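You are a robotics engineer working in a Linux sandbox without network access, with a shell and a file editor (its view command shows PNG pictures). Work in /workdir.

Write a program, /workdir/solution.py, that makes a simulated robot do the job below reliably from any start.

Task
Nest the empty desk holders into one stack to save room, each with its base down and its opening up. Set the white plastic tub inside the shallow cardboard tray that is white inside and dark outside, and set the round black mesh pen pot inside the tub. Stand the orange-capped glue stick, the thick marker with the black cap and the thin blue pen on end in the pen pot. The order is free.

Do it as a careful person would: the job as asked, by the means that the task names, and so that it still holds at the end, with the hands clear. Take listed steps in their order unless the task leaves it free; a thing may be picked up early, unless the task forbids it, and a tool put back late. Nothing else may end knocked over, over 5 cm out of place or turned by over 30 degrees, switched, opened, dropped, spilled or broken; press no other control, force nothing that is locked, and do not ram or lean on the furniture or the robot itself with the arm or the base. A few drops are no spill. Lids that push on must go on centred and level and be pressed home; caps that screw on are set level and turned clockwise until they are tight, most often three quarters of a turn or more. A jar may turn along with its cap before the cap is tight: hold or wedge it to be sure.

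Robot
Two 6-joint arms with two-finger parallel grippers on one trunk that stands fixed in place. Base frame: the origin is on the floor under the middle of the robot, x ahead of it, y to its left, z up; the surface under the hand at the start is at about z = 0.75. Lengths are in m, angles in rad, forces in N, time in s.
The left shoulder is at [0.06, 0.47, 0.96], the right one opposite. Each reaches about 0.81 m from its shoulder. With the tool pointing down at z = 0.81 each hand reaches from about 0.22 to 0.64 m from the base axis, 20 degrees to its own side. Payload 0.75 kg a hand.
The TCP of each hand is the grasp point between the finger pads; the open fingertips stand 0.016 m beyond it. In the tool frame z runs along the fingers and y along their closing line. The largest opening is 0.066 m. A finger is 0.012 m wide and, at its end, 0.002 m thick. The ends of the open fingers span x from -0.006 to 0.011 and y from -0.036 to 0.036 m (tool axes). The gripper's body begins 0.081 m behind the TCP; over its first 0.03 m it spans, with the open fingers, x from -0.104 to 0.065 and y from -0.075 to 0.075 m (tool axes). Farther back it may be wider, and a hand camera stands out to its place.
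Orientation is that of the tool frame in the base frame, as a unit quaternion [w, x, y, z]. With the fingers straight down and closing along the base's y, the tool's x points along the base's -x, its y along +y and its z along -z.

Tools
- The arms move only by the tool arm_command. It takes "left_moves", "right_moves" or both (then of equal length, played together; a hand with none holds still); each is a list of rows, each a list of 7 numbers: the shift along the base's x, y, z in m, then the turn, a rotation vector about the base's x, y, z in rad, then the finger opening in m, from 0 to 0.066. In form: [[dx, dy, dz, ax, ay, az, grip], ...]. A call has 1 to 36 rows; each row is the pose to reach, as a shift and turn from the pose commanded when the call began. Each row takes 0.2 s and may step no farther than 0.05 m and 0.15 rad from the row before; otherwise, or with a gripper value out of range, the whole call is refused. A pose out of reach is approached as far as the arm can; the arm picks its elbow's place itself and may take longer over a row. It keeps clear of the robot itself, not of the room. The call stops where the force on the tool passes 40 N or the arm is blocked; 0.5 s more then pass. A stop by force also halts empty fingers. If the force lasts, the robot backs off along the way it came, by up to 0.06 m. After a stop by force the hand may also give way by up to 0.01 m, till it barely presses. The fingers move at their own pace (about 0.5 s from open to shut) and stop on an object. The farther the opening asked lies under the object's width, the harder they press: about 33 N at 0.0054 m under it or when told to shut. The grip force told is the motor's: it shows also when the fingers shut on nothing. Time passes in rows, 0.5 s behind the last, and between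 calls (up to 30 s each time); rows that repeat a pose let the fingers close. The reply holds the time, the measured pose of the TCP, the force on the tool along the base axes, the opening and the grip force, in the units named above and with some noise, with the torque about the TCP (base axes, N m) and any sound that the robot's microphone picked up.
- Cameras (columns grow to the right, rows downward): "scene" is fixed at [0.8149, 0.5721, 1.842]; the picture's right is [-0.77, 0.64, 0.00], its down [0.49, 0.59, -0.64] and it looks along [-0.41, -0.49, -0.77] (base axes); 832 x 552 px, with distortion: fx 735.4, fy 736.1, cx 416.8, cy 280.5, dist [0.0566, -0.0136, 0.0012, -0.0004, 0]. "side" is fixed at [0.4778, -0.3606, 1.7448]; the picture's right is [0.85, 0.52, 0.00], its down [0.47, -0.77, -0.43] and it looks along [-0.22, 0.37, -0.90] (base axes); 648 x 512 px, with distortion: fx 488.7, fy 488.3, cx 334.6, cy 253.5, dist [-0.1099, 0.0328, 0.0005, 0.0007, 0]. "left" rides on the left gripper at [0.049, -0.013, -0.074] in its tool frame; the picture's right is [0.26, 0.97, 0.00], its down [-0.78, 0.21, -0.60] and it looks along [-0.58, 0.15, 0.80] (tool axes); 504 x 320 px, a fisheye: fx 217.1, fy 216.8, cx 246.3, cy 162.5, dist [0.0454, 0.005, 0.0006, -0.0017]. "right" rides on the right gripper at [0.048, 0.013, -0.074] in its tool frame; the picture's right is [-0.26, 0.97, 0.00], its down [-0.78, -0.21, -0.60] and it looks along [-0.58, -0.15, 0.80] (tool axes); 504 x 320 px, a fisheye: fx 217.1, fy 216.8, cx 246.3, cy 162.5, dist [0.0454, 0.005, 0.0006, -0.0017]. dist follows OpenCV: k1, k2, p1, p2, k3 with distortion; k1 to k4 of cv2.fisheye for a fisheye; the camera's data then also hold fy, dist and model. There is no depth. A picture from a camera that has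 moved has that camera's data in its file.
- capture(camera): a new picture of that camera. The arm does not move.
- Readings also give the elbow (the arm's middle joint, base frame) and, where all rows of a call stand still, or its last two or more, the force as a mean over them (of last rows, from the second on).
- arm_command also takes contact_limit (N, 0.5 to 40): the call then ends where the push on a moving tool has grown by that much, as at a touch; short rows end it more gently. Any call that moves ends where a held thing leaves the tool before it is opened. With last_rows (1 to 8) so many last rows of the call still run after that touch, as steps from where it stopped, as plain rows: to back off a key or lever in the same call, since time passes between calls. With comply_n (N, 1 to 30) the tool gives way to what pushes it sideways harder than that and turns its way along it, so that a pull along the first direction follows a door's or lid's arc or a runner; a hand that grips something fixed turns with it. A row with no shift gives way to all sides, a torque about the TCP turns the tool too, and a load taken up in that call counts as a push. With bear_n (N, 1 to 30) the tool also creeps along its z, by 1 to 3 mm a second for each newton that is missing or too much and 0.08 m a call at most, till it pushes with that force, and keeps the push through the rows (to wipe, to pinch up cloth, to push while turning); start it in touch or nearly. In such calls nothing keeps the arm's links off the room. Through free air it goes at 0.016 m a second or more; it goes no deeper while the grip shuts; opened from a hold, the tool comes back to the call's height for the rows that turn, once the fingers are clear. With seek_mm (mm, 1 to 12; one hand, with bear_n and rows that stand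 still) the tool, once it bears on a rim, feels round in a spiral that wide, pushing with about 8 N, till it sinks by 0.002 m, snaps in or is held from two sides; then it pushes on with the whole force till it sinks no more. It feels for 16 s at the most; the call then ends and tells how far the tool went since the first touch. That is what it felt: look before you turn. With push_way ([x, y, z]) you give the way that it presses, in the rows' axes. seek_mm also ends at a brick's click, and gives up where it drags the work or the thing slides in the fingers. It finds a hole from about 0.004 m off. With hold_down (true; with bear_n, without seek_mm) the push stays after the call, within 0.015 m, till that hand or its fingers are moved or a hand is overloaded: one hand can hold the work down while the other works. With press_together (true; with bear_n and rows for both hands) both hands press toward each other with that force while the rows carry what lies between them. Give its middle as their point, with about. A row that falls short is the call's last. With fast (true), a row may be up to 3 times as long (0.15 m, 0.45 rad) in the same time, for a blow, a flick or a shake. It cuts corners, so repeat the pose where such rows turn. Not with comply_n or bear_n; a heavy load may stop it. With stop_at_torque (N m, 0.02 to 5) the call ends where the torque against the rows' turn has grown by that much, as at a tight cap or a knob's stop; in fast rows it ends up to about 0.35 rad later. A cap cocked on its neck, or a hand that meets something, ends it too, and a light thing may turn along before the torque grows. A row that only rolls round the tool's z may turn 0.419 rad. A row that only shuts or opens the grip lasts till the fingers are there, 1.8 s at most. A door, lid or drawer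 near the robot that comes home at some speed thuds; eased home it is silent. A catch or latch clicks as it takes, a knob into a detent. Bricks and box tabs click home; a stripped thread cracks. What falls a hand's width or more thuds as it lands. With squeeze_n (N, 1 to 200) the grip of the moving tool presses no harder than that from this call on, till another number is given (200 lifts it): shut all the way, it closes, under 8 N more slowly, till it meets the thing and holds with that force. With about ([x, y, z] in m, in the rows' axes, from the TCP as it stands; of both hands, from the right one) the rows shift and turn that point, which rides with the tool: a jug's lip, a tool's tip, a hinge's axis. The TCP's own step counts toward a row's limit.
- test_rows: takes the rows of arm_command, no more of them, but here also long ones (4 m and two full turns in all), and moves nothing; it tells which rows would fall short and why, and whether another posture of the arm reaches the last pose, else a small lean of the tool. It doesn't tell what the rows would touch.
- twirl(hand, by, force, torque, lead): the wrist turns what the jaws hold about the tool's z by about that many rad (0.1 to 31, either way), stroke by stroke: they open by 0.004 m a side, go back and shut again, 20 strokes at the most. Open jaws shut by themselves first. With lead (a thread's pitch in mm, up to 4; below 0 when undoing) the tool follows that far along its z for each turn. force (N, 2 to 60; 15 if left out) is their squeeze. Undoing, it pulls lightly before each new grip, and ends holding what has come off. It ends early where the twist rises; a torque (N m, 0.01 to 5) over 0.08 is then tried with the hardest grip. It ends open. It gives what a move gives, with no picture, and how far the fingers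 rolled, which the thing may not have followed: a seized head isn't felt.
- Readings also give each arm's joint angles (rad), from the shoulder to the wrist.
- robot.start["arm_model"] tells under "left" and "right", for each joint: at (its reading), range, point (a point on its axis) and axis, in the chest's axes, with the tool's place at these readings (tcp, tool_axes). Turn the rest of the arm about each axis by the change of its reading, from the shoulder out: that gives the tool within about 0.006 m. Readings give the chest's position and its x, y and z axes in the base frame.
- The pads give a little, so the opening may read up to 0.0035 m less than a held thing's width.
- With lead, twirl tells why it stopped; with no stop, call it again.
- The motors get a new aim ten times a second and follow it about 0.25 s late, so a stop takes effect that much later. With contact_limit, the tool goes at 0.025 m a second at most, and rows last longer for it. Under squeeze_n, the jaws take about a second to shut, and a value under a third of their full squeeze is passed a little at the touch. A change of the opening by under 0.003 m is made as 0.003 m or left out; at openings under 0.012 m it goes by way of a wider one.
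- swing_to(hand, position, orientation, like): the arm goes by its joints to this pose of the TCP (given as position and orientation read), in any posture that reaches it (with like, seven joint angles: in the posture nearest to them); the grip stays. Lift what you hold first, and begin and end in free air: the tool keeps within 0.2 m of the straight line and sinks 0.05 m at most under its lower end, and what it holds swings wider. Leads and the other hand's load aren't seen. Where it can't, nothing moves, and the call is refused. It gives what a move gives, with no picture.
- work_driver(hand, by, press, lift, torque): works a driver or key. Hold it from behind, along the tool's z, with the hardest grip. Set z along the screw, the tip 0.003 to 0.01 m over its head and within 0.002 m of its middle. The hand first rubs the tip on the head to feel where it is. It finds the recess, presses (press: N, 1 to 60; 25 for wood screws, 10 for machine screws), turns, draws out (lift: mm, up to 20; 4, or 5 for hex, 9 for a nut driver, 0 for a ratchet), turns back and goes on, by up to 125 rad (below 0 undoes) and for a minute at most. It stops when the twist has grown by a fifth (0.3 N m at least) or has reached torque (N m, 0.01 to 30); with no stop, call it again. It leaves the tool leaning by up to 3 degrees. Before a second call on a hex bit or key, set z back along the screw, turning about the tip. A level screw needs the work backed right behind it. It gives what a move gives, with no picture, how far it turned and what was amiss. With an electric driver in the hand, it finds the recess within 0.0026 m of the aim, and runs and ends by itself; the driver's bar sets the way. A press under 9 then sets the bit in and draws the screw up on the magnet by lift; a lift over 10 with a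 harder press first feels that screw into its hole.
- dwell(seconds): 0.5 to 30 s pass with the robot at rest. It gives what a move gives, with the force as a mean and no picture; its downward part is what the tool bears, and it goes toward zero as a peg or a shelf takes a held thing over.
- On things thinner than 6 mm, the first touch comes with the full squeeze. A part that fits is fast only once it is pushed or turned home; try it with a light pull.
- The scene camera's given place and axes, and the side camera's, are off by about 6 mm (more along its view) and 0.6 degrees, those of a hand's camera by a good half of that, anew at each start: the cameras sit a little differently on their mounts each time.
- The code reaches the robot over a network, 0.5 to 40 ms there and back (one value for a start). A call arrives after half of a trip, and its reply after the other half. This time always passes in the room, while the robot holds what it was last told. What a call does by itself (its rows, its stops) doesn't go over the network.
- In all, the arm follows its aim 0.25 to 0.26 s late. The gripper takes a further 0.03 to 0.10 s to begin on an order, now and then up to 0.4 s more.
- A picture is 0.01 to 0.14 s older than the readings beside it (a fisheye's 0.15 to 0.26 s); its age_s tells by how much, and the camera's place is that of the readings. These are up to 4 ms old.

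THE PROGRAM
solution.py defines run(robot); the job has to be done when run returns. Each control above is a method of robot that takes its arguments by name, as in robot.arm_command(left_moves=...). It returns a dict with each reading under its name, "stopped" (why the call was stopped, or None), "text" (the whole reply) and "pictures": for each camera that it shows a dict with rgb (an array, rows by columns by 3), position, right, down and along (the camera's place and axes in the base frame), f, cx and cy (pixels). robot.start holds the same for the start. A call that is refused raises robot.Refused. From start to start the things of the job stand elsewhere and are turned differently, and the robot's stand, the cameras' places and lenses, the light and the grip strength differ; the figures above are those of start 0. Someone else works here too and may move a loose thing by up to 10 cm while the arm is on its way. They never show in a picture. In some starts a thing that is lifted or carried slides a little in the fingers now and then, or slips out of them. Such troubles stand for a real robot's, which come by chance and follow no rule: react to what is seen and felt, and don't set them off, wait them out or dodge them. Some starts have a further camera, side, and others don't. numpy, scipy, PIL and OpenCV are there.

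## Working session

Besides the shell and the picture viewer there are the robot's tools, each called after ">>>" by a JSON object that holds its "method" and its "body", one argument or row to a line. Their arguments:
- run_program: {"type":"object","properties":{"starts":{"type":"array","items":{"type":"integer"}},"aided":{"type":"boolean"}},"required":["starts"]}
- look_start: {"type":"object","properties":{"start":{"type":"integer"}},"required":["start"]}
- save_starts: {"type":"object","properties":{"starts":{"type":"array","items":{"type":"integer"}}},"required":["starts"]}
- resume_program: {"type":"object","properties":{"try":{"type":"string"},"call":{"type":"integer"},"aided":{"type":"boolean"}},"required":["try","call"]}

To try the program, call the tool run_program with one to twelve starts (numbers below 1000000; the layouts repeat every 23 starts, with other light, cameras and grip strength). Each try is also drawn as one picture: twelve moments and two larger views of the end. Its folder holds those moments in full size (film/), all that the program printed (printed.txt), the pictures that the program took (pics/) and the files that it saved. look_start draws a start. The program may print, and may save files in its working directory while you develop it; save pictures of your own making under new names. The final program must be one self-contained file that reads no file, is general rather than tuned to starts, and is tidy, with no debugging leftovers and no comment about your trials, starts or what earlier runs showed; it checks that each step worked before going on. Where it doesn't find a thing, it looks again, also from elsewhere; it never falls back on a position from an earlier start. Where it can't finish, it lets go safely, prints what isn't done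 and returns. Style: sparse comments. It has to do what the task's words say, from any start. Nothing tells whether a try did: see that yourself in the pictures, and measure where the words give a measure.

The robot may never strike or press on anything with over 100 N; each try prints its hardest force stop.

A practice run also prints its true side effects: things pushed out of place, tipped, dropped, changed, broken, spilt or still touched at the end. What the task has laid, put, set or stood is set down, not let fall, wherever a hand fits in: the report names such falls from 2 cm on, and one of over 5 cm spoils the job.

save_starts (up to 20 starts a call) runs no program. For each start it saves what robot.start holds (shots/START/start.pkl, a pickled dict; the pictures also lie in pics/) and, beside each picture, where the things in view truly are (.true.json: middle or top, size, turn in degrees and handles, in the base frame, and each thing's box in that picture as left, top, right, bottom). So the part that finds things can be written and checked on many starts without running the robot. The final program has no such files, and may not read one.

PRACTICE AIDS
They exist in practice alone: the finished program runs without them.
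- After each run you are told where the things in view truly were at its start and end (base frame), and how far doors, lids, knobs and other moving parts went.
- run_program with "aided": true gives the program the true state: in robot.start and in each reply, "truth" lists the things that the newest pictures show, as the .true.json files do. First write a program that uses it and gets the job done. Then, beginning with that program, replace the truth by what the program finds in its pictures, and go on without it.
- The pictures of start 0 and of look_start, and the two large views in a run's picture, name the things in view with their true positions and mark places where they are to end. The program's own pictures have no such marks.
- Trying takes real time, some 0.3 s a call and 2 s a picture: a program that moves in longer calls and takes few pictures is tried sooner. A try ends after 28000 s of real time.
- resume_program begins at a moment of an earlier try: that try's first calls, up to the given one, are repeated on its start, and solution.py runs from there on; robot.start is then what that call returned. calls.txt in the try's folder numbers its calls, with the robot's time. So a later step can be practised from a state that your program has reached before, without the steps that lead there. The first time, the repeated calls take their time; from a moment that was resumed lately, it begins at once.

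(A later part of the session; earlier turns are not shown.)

View /workdir/view/a.png

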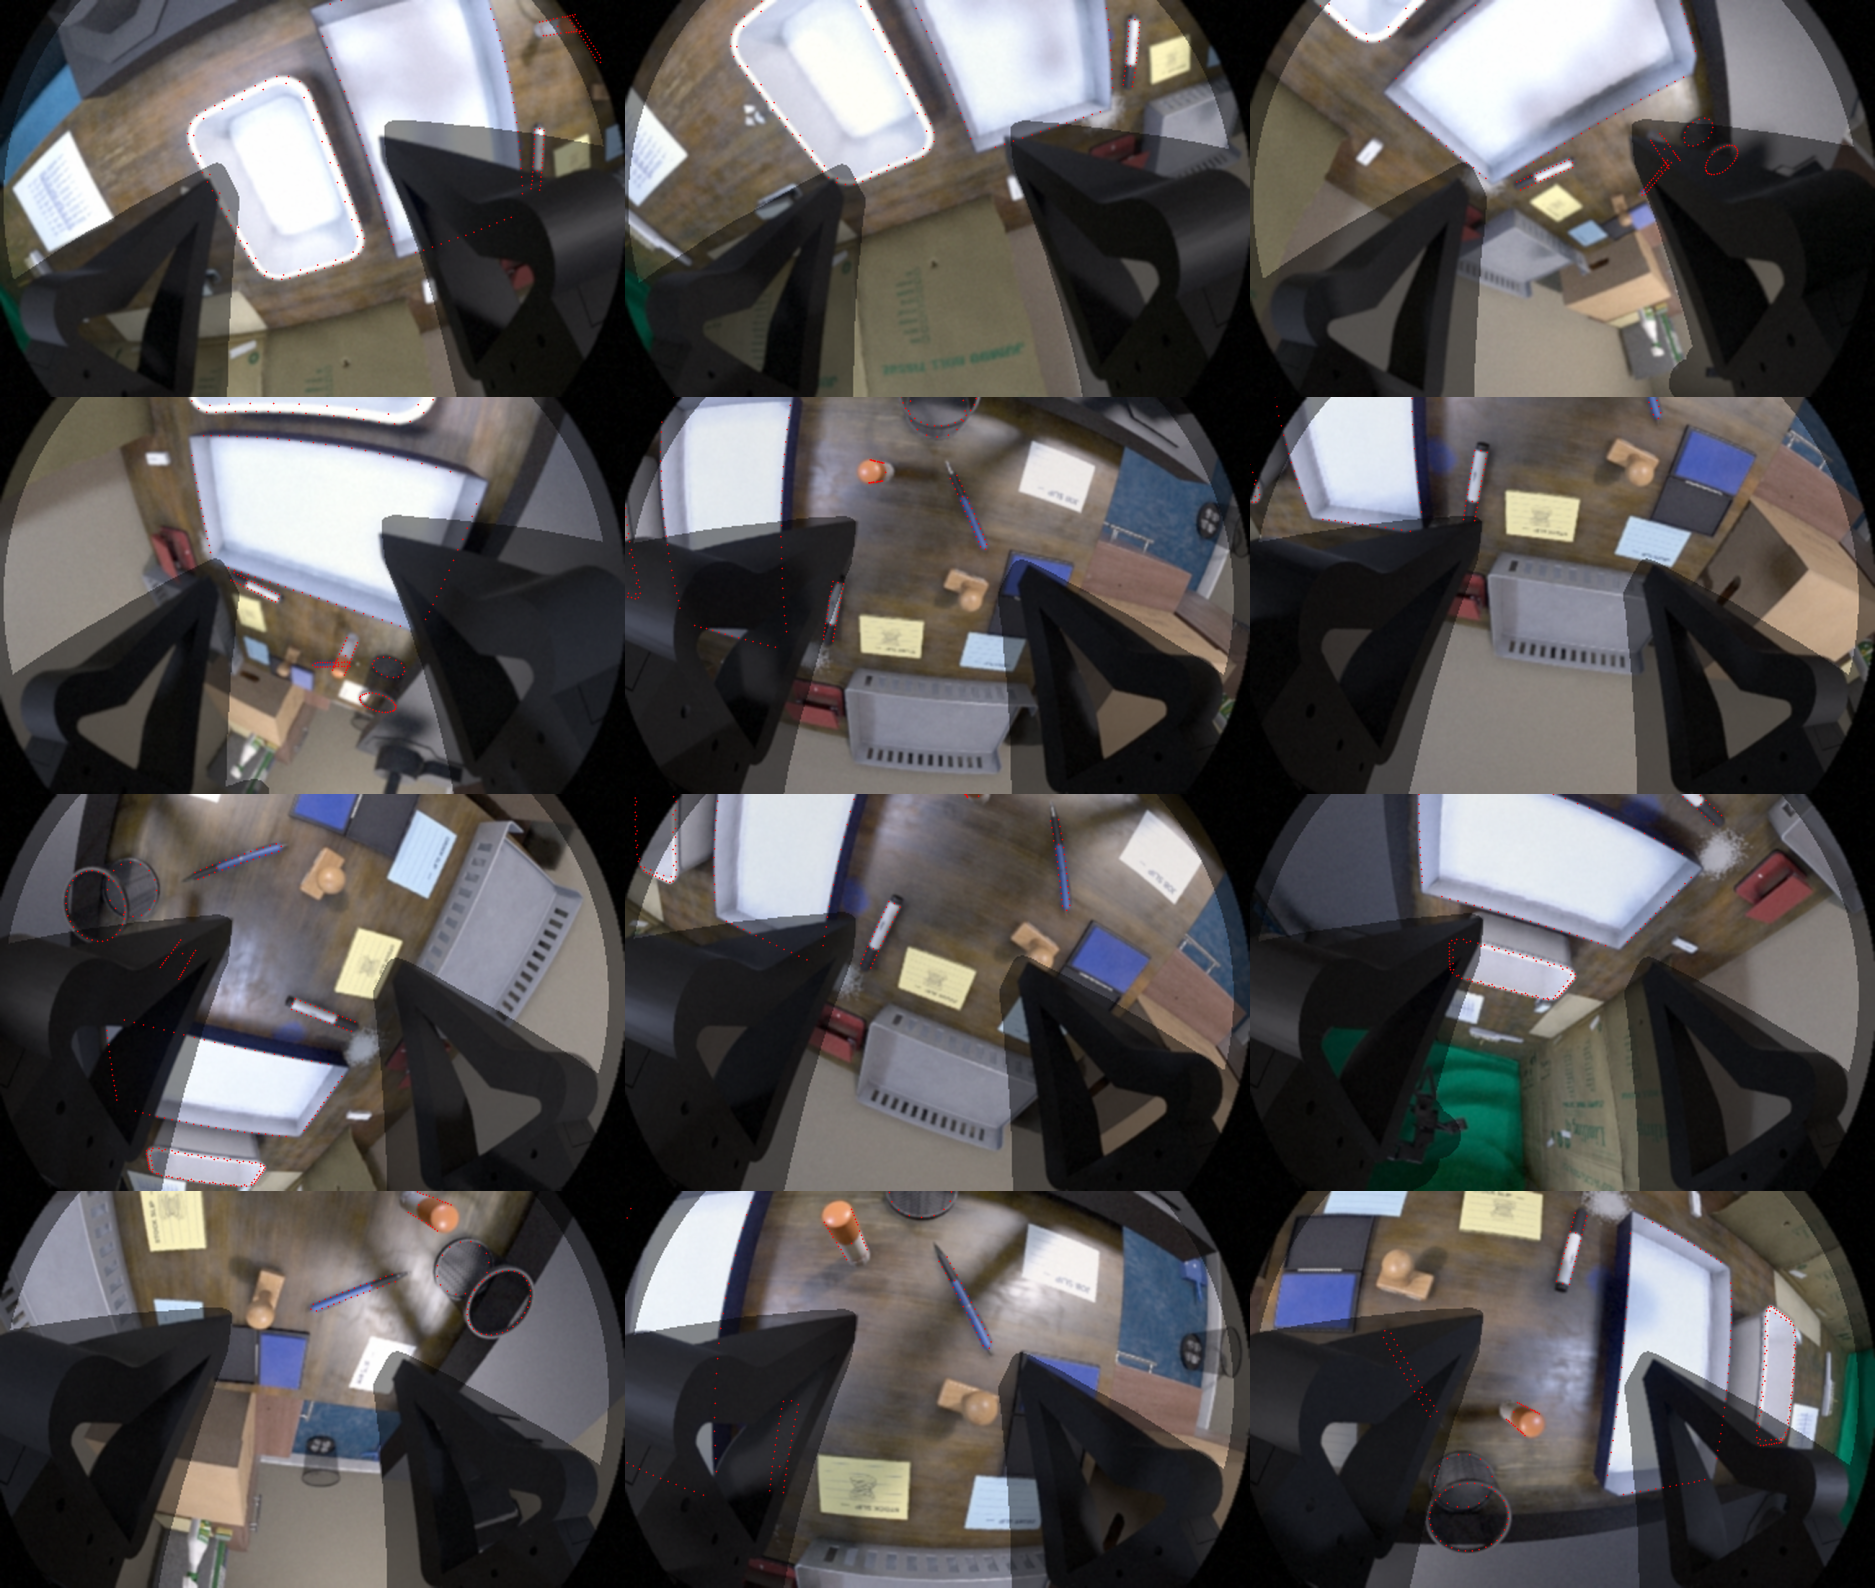

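```bash
cd /workdir; ls dev dev/src dev/exp; wc -l dev/src/*.py
```

```text
dev:
avg.py
caldata.pkl
common.py
dbg.txt
exp
lab.py
mask_left.npy
mask_right.npy
mont.py
p1.py
plan_test.py
pm.py
src
sum.py
t1.py
t2.py
t3.py
t4.py
t5.py
t6.py
t7.py
t8.py

dev/exp:
base.py
dbg_head.py
e1.py
e2.py
e3.py
e4.py
e5.py

dev/src:
a_geom.py
b_arm.py
c_things.py
d_plan.py
e_view.py
f_sight.py
   87 dev/src/a_geom.py
  152 dev/src/b_arm.py
  115 dev/src/c_things.py
  165 dev/src/d_plan.py
  134 dev/src/e_view.py
  129 dev/src/f_sight.py
  782 total
```

```bash
cd /workdir; cat dev/src/a_geom.py dev/src/b_arm.py
```

```text
"""Nests the tub in the tray and the pen pot in the tub, then stands three sticks in the pot."""
import itertools

import cv2
import numpy as np
from scipy.spatial.transform import Rotation

TABLE = 0.75
UP = np.array([0.0, 0.0, 1.0])
rad = np.radians
norm = np.linalg.norm
inv = np.linalg.inv


class Trouble(Exception):
    pass


def rot_y(a):
    c, s = np.cos(a), np.sin(a)
    return np.array([[c, 0, s], [0, 1, 0], [-s, 0, c]])


def rot_z(a):
    c, s = np.cos(a), np.sin(a)
    return np.array([[c, -s, 0], [s, c, 0], [0, 0, 1]])


def rot_vec(v):
    return cv2.Rodrigues(np.asarray(v, float))[0]


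def turn_between(A, B):
    return Rotation.from_matrix(B[:3, :3] @ A[:3, :3].T).as_rotvec()


def frame(R=np.eye(3), p=(0, 0, 0)):
    T = np.eye(4)
    T[:3, :3], T[:3, 3] = R, p
    return T


def shifted(T, d):
    return frame(T[:3, :3], T[:3, 3] + d)


def apply(T, points):
    return points @ T[:3, :3].T + T[:3, 3]


def unit(v):
    return v / (norm(v, axis=-1, keepdims=True) + 1e-12)


def flat(angle):
    return np.array([np.cos(angle), np.sin(angle), 0.0])


def bearing(v):
    return np.arctan2(v[1], v[0])


def tool(heading, tilt=0.0, roll=0.0):
    """Fingers down, then tipped toward the heading about their closing line."""
    return rot_z(heading) @ rot_y(np.pi - tilt) @ rot_z(roll)


def lattice(*axes):
    return np.stack(np.meshgrid(*axes, indexing="ij"), -1).reshape(-1, len(axes))


def box_skin(low, high, step):
    points = lattice(*[np.linspace(a, b, int((b - a) / step) + 2) for a, b in zip(low, high)])
    return points[(np.isclose(points, low) | np.isclose(points, high)).any(1)]


def rounded_loop(a, b, r, z, step):
    """Points and tangents, anticlockwise round a rounded rectangle."""
    angles = (np.arange(4)[:, None] + np.linspace(0, 1, 12)).ravel() * np.pi / 2
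    centres = np.repeat([(1, 1), (-1, 1), (-1, -1), (1, -1)], 12, 0) * (a - r, b - r)
    corners = centres + r * np.c_[np.cos(angles), np.sin(angles)]
    corners = np.c_[np.vstack([corners, corners[:1]]), np.full(49, z)]
    run = np.r_[0, np.cumsum(norm(np.diff(corners, axis=0), axis=1) + 1e-9)]
    count = max(int(run[-1] / step), 8)
    at = (np.arange(count) + 0.5) * run[-1] / count
    points = np.stack([np.interp(at, run, c) for c in corners.T], 1)
    return points, unit(np.roll(points, -1, 0) - np.roll(points, 1, 0))


UPPER, FORE, HAND, CRANK = np.hypot(0.3, 0.06), 0.3, 0.1997, np.arctan2(0.06, 0.3)
LOW = np.array([-2.9, -1.7, 0.55, -2.9, 0.2, -2.95])
HIGH = np.array([2.9, 1.15, 2.85, 2.9, 2.1, 2.95])
PLAY = rad([0.17, 0.8, 0.5, 0.15, 0.28, 0.22])
OPEN = 0.066


def hand_skin(opening):
    """Points on the gripper in the tool frame; the fingers come first."""
    parts = []
    for depth in np.arange(0, 0.09, 0.007):
        half, thick = min(0.008 + 0.27 * depth, 0.03), min(0.002 + 0.3 * depth, 0.024)
        across = 0.002 + np.linspace(-half, half, int(half / 0.004) + 1)
        faces = opening / 2 + np.array([0, thick])
        parts.append(lattice(across, np.r_[faces, -faces], [0.016 - depth]))
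    return np.vstack(parts), BODY


BODY = np.vstack([
    box_skin((-0.032, -0.075, -0.12), (0.032, 0.075, -0.078), 0.016),
    box_skin((0.035, -0.03, -0.1), (0.066, 0.03, -0.066), 0.016),
    box_skin((-0.104, -0.025, -0.14), (-0.05, 0.025, -0.085), 0.016),
    *[rounded_loop(r, r, r, z, 0.016)[0] for r in (0.05, 0.085) for z in (-0.145, -0.19)]])


class Arm:
    """Joint angles here are the true ones: the readings plus the estimated offsets."""

    def __init__(self, robot, name):
        self.robot, self.name = robot, name
        self.side = 1 if name == "left" else -1
        self.shoulder = np.array([0.06, 0.47 * self.side, 0.96])
        self.offset = np.zeros(6)
        self.mount = np.eye(4)
        self.slack = np.zeros(6)
        self.opening = OPEN
        self.note(robot.start)

    def note(self, reply):
        j, s = reply[self.name + "_joint angles"], -self.side
        self.read = np.array([s * j[0], j[1], j[3], s * j[4], j[5], s * j[6]])
        self.width = reply[self.name + "_grip_width"]

    @property
    def q(self):
        return self.read + self.offset

    @property
    def pose(self):
        return self.fk(self.q)

    def elbow(self, q):
        return self.shoulder + UPPER * (rot_z(q[0]) @ rot_y(q[1] + CRANK))[:, 2]

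    def fk(self, q):
        fore = rot_z(q[0]) @ rot_y(q[1] + q[2])
        R = fore @ rot_z(q[3]) @ rot_y(q[4]) @ rot_z(q[5])
        return frame(R, self.elbow(q) + FORE * fore[:, 2] + HAND * R[:, 2])

    def hinges(self, q):
        """The twist of each joint about the base's origin, one to a column."""
        waist = rot_z(q[0])
        fore = waist @ rot_y(q[1] + q[2])
        axes = np.array([UP, waist[:, 1], waist[:, 1], fore[:, 2], (fore @ rot_z(q[3]))[:, 1], self.fk(q)[:3, 2]])
        points = [self.shoulder] * 2 + [self.elbow(q)] * 2 + [self.elbow(q) + FORE * fore[:, 2]] * 2
        return np.c_[axes, np.cross(points, axes)].T

    def balls(self):
        """Rows of x, y, z, radius that cover the arm as it stands."""
        T = self.pose
        hand = [(0, 0, -0.005, 0.022), (0, 0, -0.04, 0.045), (0, 0, -0.1, 0.08), (-0.075, 0, -0.11, 0.045),
                (0, 0, -0.17, 0.08)]
        fore = np.linspace(self.elbow(self.q), T[:3, 3] - HAND * T[:3, 2], 6)
        return np.vstack([np.c_[apply(T, np.array(hand)[:, :3]), np.array(hand)[:, 3]], np.c_[fore, [0.05] * 6]])

    def ik(self, T):
        w = T[:3, 3] - HAND * T[:3, 2] - self.shoulder
        cosine = (w @ w - UPPER ** 2 - FORE ** 2) / (2 * UPPER * FORE)
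        if abs(cosine) >= 1:
            return None
        bend = np.arccos(cosine)
        pitch = np.arctan2(norm(w[:2]), w[2]) - np.arctan2(FORE * np.sin(bend), UPPER + FORE * cosine)
        M = (rot_z(bearing(w)) @ rot_y(pitch + bend)).T @ T[:3, :3]
        q = np.array([bearing(w), pitch - CRANK, bend + CRANK, np.arctan2(M[1, 2], M[0, 2]),
                      np.arccos(np.clip(M[2, 2], -1, 1)), np.arctan2(M[2, 1], -M[2, 0])])
        return q if (q > LOW).all() and (q < HIGH).all() else None

    @staticmethod
    def strain(q):
        """Cost of a posture that is near a limit, stretched out or straight in the wrist."""
        low = np.maximum(LOW + [0.3, 0.3, 0.65, 0.3, 0.35, 0.15] - q, 0)
        high = np.maximum(q - HIGH + [0.3, 0.2, 0.35, 0.3, 0.2, 0.15], 0)
        return 8 * (low @ low + high @ high) + 0.05 * abs(q[3])

    def line(self, A, B):
        turn, shift = turn_between(A, B), B[:3, 3] - A[:3, 3]
        count = int(max(norm(shift) / 0.015, norm(turn) / 0.08)) + 1
        path = []
        for s in np.arange(1, count + 1) / count:
            q = self.ik(frame(rot_vec(s * turn) @ A[:3, :3], A[:3, 3] + s * shift))
            if q is None or path and abs(q - path[-1]).max() > 0.4:
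                return None
            path.append(q)
        return path

    @staticmethod
    def sweep(q0, q1):
        count = int((abs(q1 - q0) * [2, 2, 2, 1, 1, 1]).max() / 0.08) + 1
        return list(np.linspace(q0, q1, count + 1)[1:])

    def aim(self, q, slack):
        """The pose to command so that the soft joints come to rest at q."""
        sag = -0.05 * norm(self.fk(q)[:2, 3] - self.shoulder[:2])
        return self.fk(q - self.offset + slack + [0, sag, 0, 0, 0, 0])

    def pace(self, path, step):
        path = np.array([self.q, *path])
        poses = [self.fk(q) for q in path]
        spans = [max(norm(B[:3, 3] - A[:3, 3]), norm(turn_between(A, B)) / 3.6, abs(dq).max() / 5)
                 for A, B, dq in zip(poses, poses[1:], np.diff(path, axis=0))]
        run = np.r_[0, np.cumsum(spans)]
        at = np.linspace(0, run[-1], int(run[-1] / step) + 2)[1:]
        return list(np.stack([np.interp(at, run, joint) for joint in path.T], 1))

    def command(self, rows, **options):
        reply = self.robot.arm_command(**{self.name + "_moves": np.array(rows).tolist()}, **options)
        self.note(reply)
        return reply["stopped"]

    def follow(self, path, step=0.026, **options):
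        """Moves along a joint path, leading each joint by its stiction; tells what stopped it."""
        goals = self.pace(path, step)
        goals.append(goals[-1])
        while goals:
            last, slack, rows = self.q, self.slack, []
            start = self.aim(last, slack)
            for goal in goals[:36]:
                slack = np.clip(slack + 4 * (goal - last), -PLAY, PLAY)
                last, T = goal, self.aim(goal, slack)
                rows.append([*(T[:3, 3] - start[:3, 3]), *turn_between(start, T), self.opening])
            goals = goals[36:]
            stopped = self.command(rows, **options)
            self.slack = np.zeros(6) if stopped else np.clip(slack + last - self.q, -PLAY, PLAY)
            if stopped:
                return stopped
        return None

    def grip(self, opening):
        self.opening = float(np.clip(opening, 0, OPEN))
        self.command([[0, 0, 0, 0, 0, 0, self.opening]] * 4)
```

```bash
cd /workdir; cat dev/src/c_things.py dev/src/d_plan.py
```

```text
BRIGHT, BLUE, ORANGE = np.array([1, 1, 1]) / 3, np.array([-1, 0, 1]), np.array([2, -1.4, -0.6])
EDGE = np.dtype([("point", "f4", 3), ("axis", "f4", 3), ("tint", "f4", 3), ("radius", "f4"), ("bulge", "f4"),
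                 ("loose", "f4"), ("weight", "f4")])


def edges(points, axes, tint, radius=0.0, bulge=0.0, loose=0.0, weight=1.0):
    """Short pieces of outline and the colour change expected across them.

    With a radius a piece is a strip with two borders, without one it is a step. With a bulge it is a
    colour border round a stick. Loose is the gain for a strip's contrast of any other colour.
    """
    out = np.zeros(len(points), EDGE)
    for name, value in zip(EDGE.names, (points, axes, tint, radius, bulge, loose, weight)):
        out[name] = value
    return out


class Bin:
    """An open holder; its frame lies in the middle of its base."""

    standing = True

    def __init__(self, name, half, corner, height, lip=0.001, taper=0.0, bank=0.0):
        self.name, self.half, self.corner = name, np.array(half), corner
        self.height, self.lip, self.taper = height, lip, taper
        self.bank = bank  # lean of fingers that touch both the lip and the wall under it
        self.round = half[0] == corner
        self.pose = self.edges = None
        self.skin = np.vstack([self.loop(z, (height - z) * taper + lip * (z < height), 0.012)[0]
                               for z in np.linspace(0, height, 6)])

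    def loop(self, z, inset, step):
        return rounded_loop(*(self.half - inset), max(self.corner - inset, 0), z, step)

    def beyond(self, local):
        """How far points in this frame lie outside the rim, seen from above."""
        d = abs(local[..., :2]) - self.half + self.corner
        return norm(np.maximum(d, 0), axis=-1) + np.minimum(d.max(-1), 0) - self.corner

    def gap(self, points):
        local = apply(inv(self.pose), points)
        out, above = self.beyond(local), local[..., 2] - self.height
        wall = abs(out + self.lip + self.taper * np.maximum(-above, 0))
        rim = np.maximum(abs(out + self.lip / 2) - self.lip / 2, 0)
        return np.minimum(np.hypot(wall, np.maximum(above, 0)), np.hypot(rim, above))

    def hides(self, points, eye):
        start, end = apply(inv(self.pose), points), apply(inv(self.pose), eye)
        levels = np.linspace(0, self.height, 5)[:, None]
        share = np.clip((levels - start[:, 2]) / np.maximum(end[2] - start[:, 2], 1e-6), 0, 1)
        crossings = start + share[..., None] * (end - start)
        inside = self.beyond(crossings) + (self.height - crossings[..., 2]) * self.taper < 0.002
        within = (self.beyond(start) < 0) & (start[:, 2] > 0)
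        return np.where(within, ~inside[-1], inside.any(0)) & (start[:, 2] < self.height)


class Rod:
    """A stick along its own z; its frame lies in its middle."""

    def __init__(self, name, length, radius, parts, borders):
        self.name, self.length, self.radius = name, length, radius
        self.pose = None
        self.skin = np.vstack([rounded_loop(radius, radius, radius, z, 0.008)[0]
                               for z in np.linspace(-length / 2, length / 2, 15)])
        pieces = [edges(np.linspace(low, high, count)[:, None] * UP, UP, tint, radius, loose=loose, weight=weight)
                  for low, high, count, tint, loose, weight in parts]
        pieces += [edges([z * UP], UP, tint, bulge=radius, weight=weight) for z, tint, weight in borders]
        self.edges = np.concatenate(pieces)

    def gap(self, points):
        local = apply(inv(self.pose), points)
        out, past = norm(local[..., :2], axis=-1) - self.radius, abs(local[..., 2]) - self.length / 2
        return np.hypot(np.maximum(out, 0), np.maximum(past, 0)) + np.minimum(np.maximum(out, past), 0)

    @property
    def standing(self):
        return abs(self.pose[2, 2]) > 0.7


class Desk:
    def __init__(self):
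        tray = self.tray = Bin("cardboard tray", (0.2035, 0.1255), 0.002, 0.046)
        tub = self.tub = Bin("white tub", (0.135, 0.085), 0.036, 0.1, lip=0.008, taper=0.13, bank=rad(19))
        pot = self.pot = Bin("pen pot", (0.04, 0.04), 0.04, 0.098, lip=0.002)
        points, axes = tray.loop(0.046, 0, 0.016)
        straight = (tray.half - abs(points[:, :2])).max(1) > 0.025
        tray.edges = edges(points[straight], axes[straight], 2.5 * BRIGHT)
        tub.edges = np.concatenate([edges(*tub.loop(0.1, 0, 0.014), 6 * BRIGHT),
                                    edges(*tub.loop(0.1, 0.0085, 0.028), -12 * BRIGHT, weight=0.5)])
        pot.edges = np.concatenate([edges(*pot.loop(0.096, 0.002, 0.007), -3 * BRIGHT, 0.002, loose=4),
                                    edges(*pot.loop(0.004, 0.003, 0.014), -3 * BRIGHT, 0.001, weight=0.5)])
        self.glue = Rod("glue stick", 0.097, 0.0123,
                        [(0.016, 0.044, 6, 2.5 * ORANGE, 0, 1.5), (-0.04, 0.004, 6, 3 * BRIGHT, 1, 1)],
                        [(0.011, 2.5 * ORANGE, 3)])
        self.marker = Rod("marker", 0.135, 0.0088,
                          [(-0.055, 0.016, 9, 2.5 * BRIGHT, 1, 1), (0.027, 0.062, 5, -4 * BRIGHT, 1.5, 0.6)],
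                          [(0.021, -1.5 * BRIGHT, 3), (-0.06, 1.5 * BRIGHT, 2)])
        self.pen = Rod("blue pen", 0.142, 0.005,
                       [(-0.058, 0.015, 10, 1.8 * BLUE, 0, 1), (0.025, 0.049, 4, -3 * BRIGHT, 2, 0.6)],
                       [(0.02, -2.5 * BLUE, 2), (-0.063, 2.5 * BLUE, 1.5)])
        self.things = [tray, tub, pot, self.glue, self.marker, self.pen]
        self.clutter = np.zeros((0, 3))

    def gap(self, points, skip=()):
        """Distance of each point from the robot's deck and the things on the desk."""
        gaps = np.hypot(np.maximum(points[..., 0] - 0.178, 0), np.maximum(points[..., 2] - 0.836, 0))
        for thing in self.things:
            if thing.pose is not None and thing not in skip:
                gaps = np.minimum(gaps, thing.gap(points))
        for x, y, top in self.clutter:
            out = np.hypot(points[..., 0] - x, points[..., 1] - y) - 0.032
            gaps = np.minimum(gaps, np.hypot(np.maximum(out, 0), np.maximum(points[..., 2] - top, 0)))
        return gaps


def backed(T, distance):
    """The pose from which the fingers come down to T without a move along their closing line."""
    return shifted(T, distance * unit(UP - T[2, 1] * T[:3, 1]))


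def squeeze_cost(gap, wanted):
    return 10 * max(1 - gap / wanted, 0) ** 2


class Planner:
    def __init__(self, desk, arms):
        self.desk, self.arms = desk, arms

    def hand_cost(self, T, opening, thing):
        """Cost of the hand's nearness to everything but the thing, at T and on the way down to it."""
        fingers, body = (apply(T, part) for part in hand_skin(opening))
        cost = squeeze_cost(body[:, 2].min() - TABLE, 0.02)
        for points, skip, wanted in ((fingers, [thing], 0.012), (body, [], 0.025)):
            points = points[points[:, 2] < TABLE + 0.17]
            if len(points):
                column = points + np.array([0, 0.012, 0.03])[:, None, None] * (backed(T, 1) - T)[:3, 3]
                cost += squeeze_cost(self.desk.gap(column, skip).min(), wanted)
        return cost

    def grasps(self, thing):
        """Yields (kind, cost, TCP pose, opening); grasps of one kind leave the same ways to set down."""
        T, rolls = thing.pose, (0, np.pi)
        if isinstance(thing, Bin):
            is_round = thing.half[0] == thing.corner
            for k, turn, tilt, roll in itertools.product(range(16) if is_round else (4, 12), (1, -1),
                                                         rad([0, 12, 24, 36]), rolls):
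                out = flat(k * np.pi / 8)
                bank = rot_vec(thing.bank * np.cross(UP, out))
                point = out * (thing.half[1] - thing.lip / 2) + thing.height * UP - 0.01 * bank[:, 2]
                R = bank @ tool(k * np.pi / 8 + turn * np.pi / 2, tilt, roll)
                yield (0 if is_round else k, turn, tilt, roll), tilt + roll / 8, T @ frame(R, point), 0.046
        elif thing.standing:
            top = T[:3, 3] + (thing.length / 2 - 0.005) * T[:3, 2] * np.sign(T[2, 2])
            for heading, tilt, roll in itertools.product(np.arange(16) * np.pi / 8, rad([0, 12, 24, 36]), rolls):
                yield (tilt, roll), tilt + roll / 8, frame(tool(heading, tilt, roll), top), 0.056
        else:
            opening, banks = 2 * thing.radius + 0.022, np.linspace(-35, 35, 5) * thing.radius
            for end, tilt, roll, bank in itertools.product((1, -1), rad([21, 28, 35, 42]), rolls, banks):
                along = end * T[:3, 2]
                R = rot_vec(bank * along) @ tool(bearing(along), tilt, roll)
                point = T[:3, 3] - (thing.length / 2 - 0.014) * along
                upward = unit(np.cross(R[:, 1], along))
                lowest = (point + hand_skin(opening)[0] @ R.T)[:, 2].min()
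                point += upward * (TABLE + 0.001 - lowest) / upward[2]
                yield (end, tilt, roll), roll / 3 + 12 * bank ** 2 + 4 * abs(tilt - rad(35)), frame(R, point), opening

    def seats(self, thing, hold):
        """Yields (cost, pose) for the held thing in the holder where it belongs."""
        desk = self.desk
        if thing is desk.tub:
            for x, y, turn in itertools.product(np.linspace(-0.04, 0.04, 7), (-0.015, 0, 0.015), (0, np.pi)):
                T = desk.tray.pose @ frame(rot_z(turn), (x, y, 0.001))
                yield 8 * abs(x) + 20 * abs(y) + self.far_cost(T, 0.62), T
            return
        if thing is desk.pot:
            for x, y in itertools.product(np.linspace(-0.045, 0.045, 5), (0,)):
                for turn in np.arange(24) * np.pi / 12:
                    T = desk.tub.pose @ frame(rot_z(turn), (x, y, 0.003))
                    yield 6 * abs(x) + self.far_cost(T, 0.6), T
            return
        up = hold[:3, 2] * -np.sign(hold[:3, 2] @ hold[:3, 3])
        ahead = unit(UP - up[2] * up) if abs(up[2]) < 0.99 else unit(np.cross(up, [0, 1, 0]))
        upright = np.array([ahead, np.cross(up, ahead), up]) @ hold[:3, :3]
        floor = desk.pot.pose[:3, 3] + 0.002 * UP
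        outward = bearing(floor - self.arms["left"].shoulder)
        spots = [r * flat(a) for r in ((0.013,) if thing is desk.glue else (0.008, 0.018, 0.025))
                 for a in np.arange(16) * np.pi / 8]
        leans = [0] if thing is desk.glue else rad([0, 6, 12])
        for heading, lean in itertools.product(outward + rad(np.arange(-60, 61, 15)), leans):
            R = rot_z(heading) @ rot_y(lean)
            poses = [frame(R @ upright, floor + spot + R[:, 2] * thing.length / 2) for spot in spots]
            for spot, T in zip(spots, poses):
                gap = desk.gap(apply(T, thing.skin), [thing]).min()
                cost = squeeze_cost(gap, 0.012) + 2 * lean
                if cost < 8:
                    yield cost, T

    def far_cost(self, T, easy):
        return 20 * max(norm(T[:2, 3] - self.arms["left"].shoulder[:2]) - easy, 0)

    def rise(self, thing):
        """How far a thing has to be lifted to pass over the rim of its holder."""
        return 0.08 if thing is self.desk.tub else 0.118

    def best_seat(self, arm, thing, hold, near=None):
        """(cost, TCP pose) of the best way to set the held thing down, or None."""
        options = []
        for cost, seat in self.seats(thing, hold):
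            T = seat @ inv(hold)
            q, above = arm.ik(T), arm.ik(shifted(T, self.rise(thing) * UP))
            if q is not None and above is not None and abs(q - above).max() < 1.2:
                cost += arm.strain(q) + arm.strain(above) / 2
                options.append((cost + (0 if near is None else 0.4 * abs(above - near).max()), T))
        best = None
        for cost, T in sorted(options, key=lambda option: option[0])[:150]:
            if best and cost >= best[0]:
                break
            cost += self.hand_cost(T, self.release(thing), thing)
            if not best or cost < best[0]:
                best = cost, T
        return best

    def release(self, thing):
        if isinstance(thing, Rod):
            return 2 * thing.radius + 0.009
        return 0.05 if thing is self.desk.tub else 0.026

    def best_grasp(self, arm, thing):
        """(cost, TCP pose, opening) of the best grasp that also lets the thing be set down, or None."""
        options = []
        for kind, cost, T, opening in self.grasps(thing):
            q, above = arm.ik(T), arm.ik(backed(T, 0.06))
            if q is not None and above is not None and abs(q - above).max() < 1.2:
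                cost += arm.strain(q) + arm.strain(above) / 2 + 0.1 * abs(q[5])
                options.append((cost, kind, T, opening))
        best, onward = None, {}
        for cost, kind, T, opening in sorted(options, key=lambda option: option[0]):
            if best and cost >= best[0]:
                break
            cost += self.hand_cost(T, opening, thing)
            if best and cost >= best[0]:
                continue
            if kind not in onward:
                onward[kind] = self.best_seat(arm, thing, inv(T) @ thing.pose)
            if onward[kind]:
                cost += onward[kind][0] + 0.15 * abs(arm.ik(T) - arm.ik(onward[kind][1])).max()
                if not best or cost < best[0]:
                    best = cost, T, opening
        return best

    def path_gap(self, arm, path, thing, hold):
        skin = np.vstack(hand_skin(arm.opening))
        if thing:
            skin = np.vstack([skin, apply(hold, thing.skin)])
        points = np.vstack([apply(arm.fk(q), skin) for q in path])
        points = points[points[:, 2] < TABLE + 0.2]
        if not len(points):
            return 0.1
        return min(self.desk.gap(points, [thing]).min(), points[:, 2].min() - TABLE)

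    def route(self, arm, goal, thing=None, hold=None):
        """A joint path to the pose that keeps the hand and its load in free air."""
        start, best = arm.pose, (0.004, None)
        wanted = 0.8 * min(0.025, *(self.path_gap(arm, [q], thing, hold) for q in (arm.q, arm.ik(goal))))
        for lift in (0, 0.02, 0.05, 0.09, 0.14):
            top = max(start[2, 3], goal[2, 3]) + lift
            for first, last in ((top - start[2, 3], top - goal[2, 3]), (top - start[2, 3], 0)):
                A, B = shifted(start, first * UP), shifted(goal, last * UP)
                up, down = arm.line(start, A) if first else [arm.q], arm.line(B, goal)
                if up is None or down is None or arm.ik(B) is None:
                    continue
                for across in (arm.line(A, B), arm.sweep(up[-1], arm.ik(B))):
                    if across and abs(across[0] - up[-1]).max() < 0.4:
                        gap = self.path_gap(arm, up + across + down, thing, hold)
                        if gap >= wanted:
                            return up + across + down
                        best = max(best, (gap, up + across + down), key=lambda option: option[0])
        return best[1]
```

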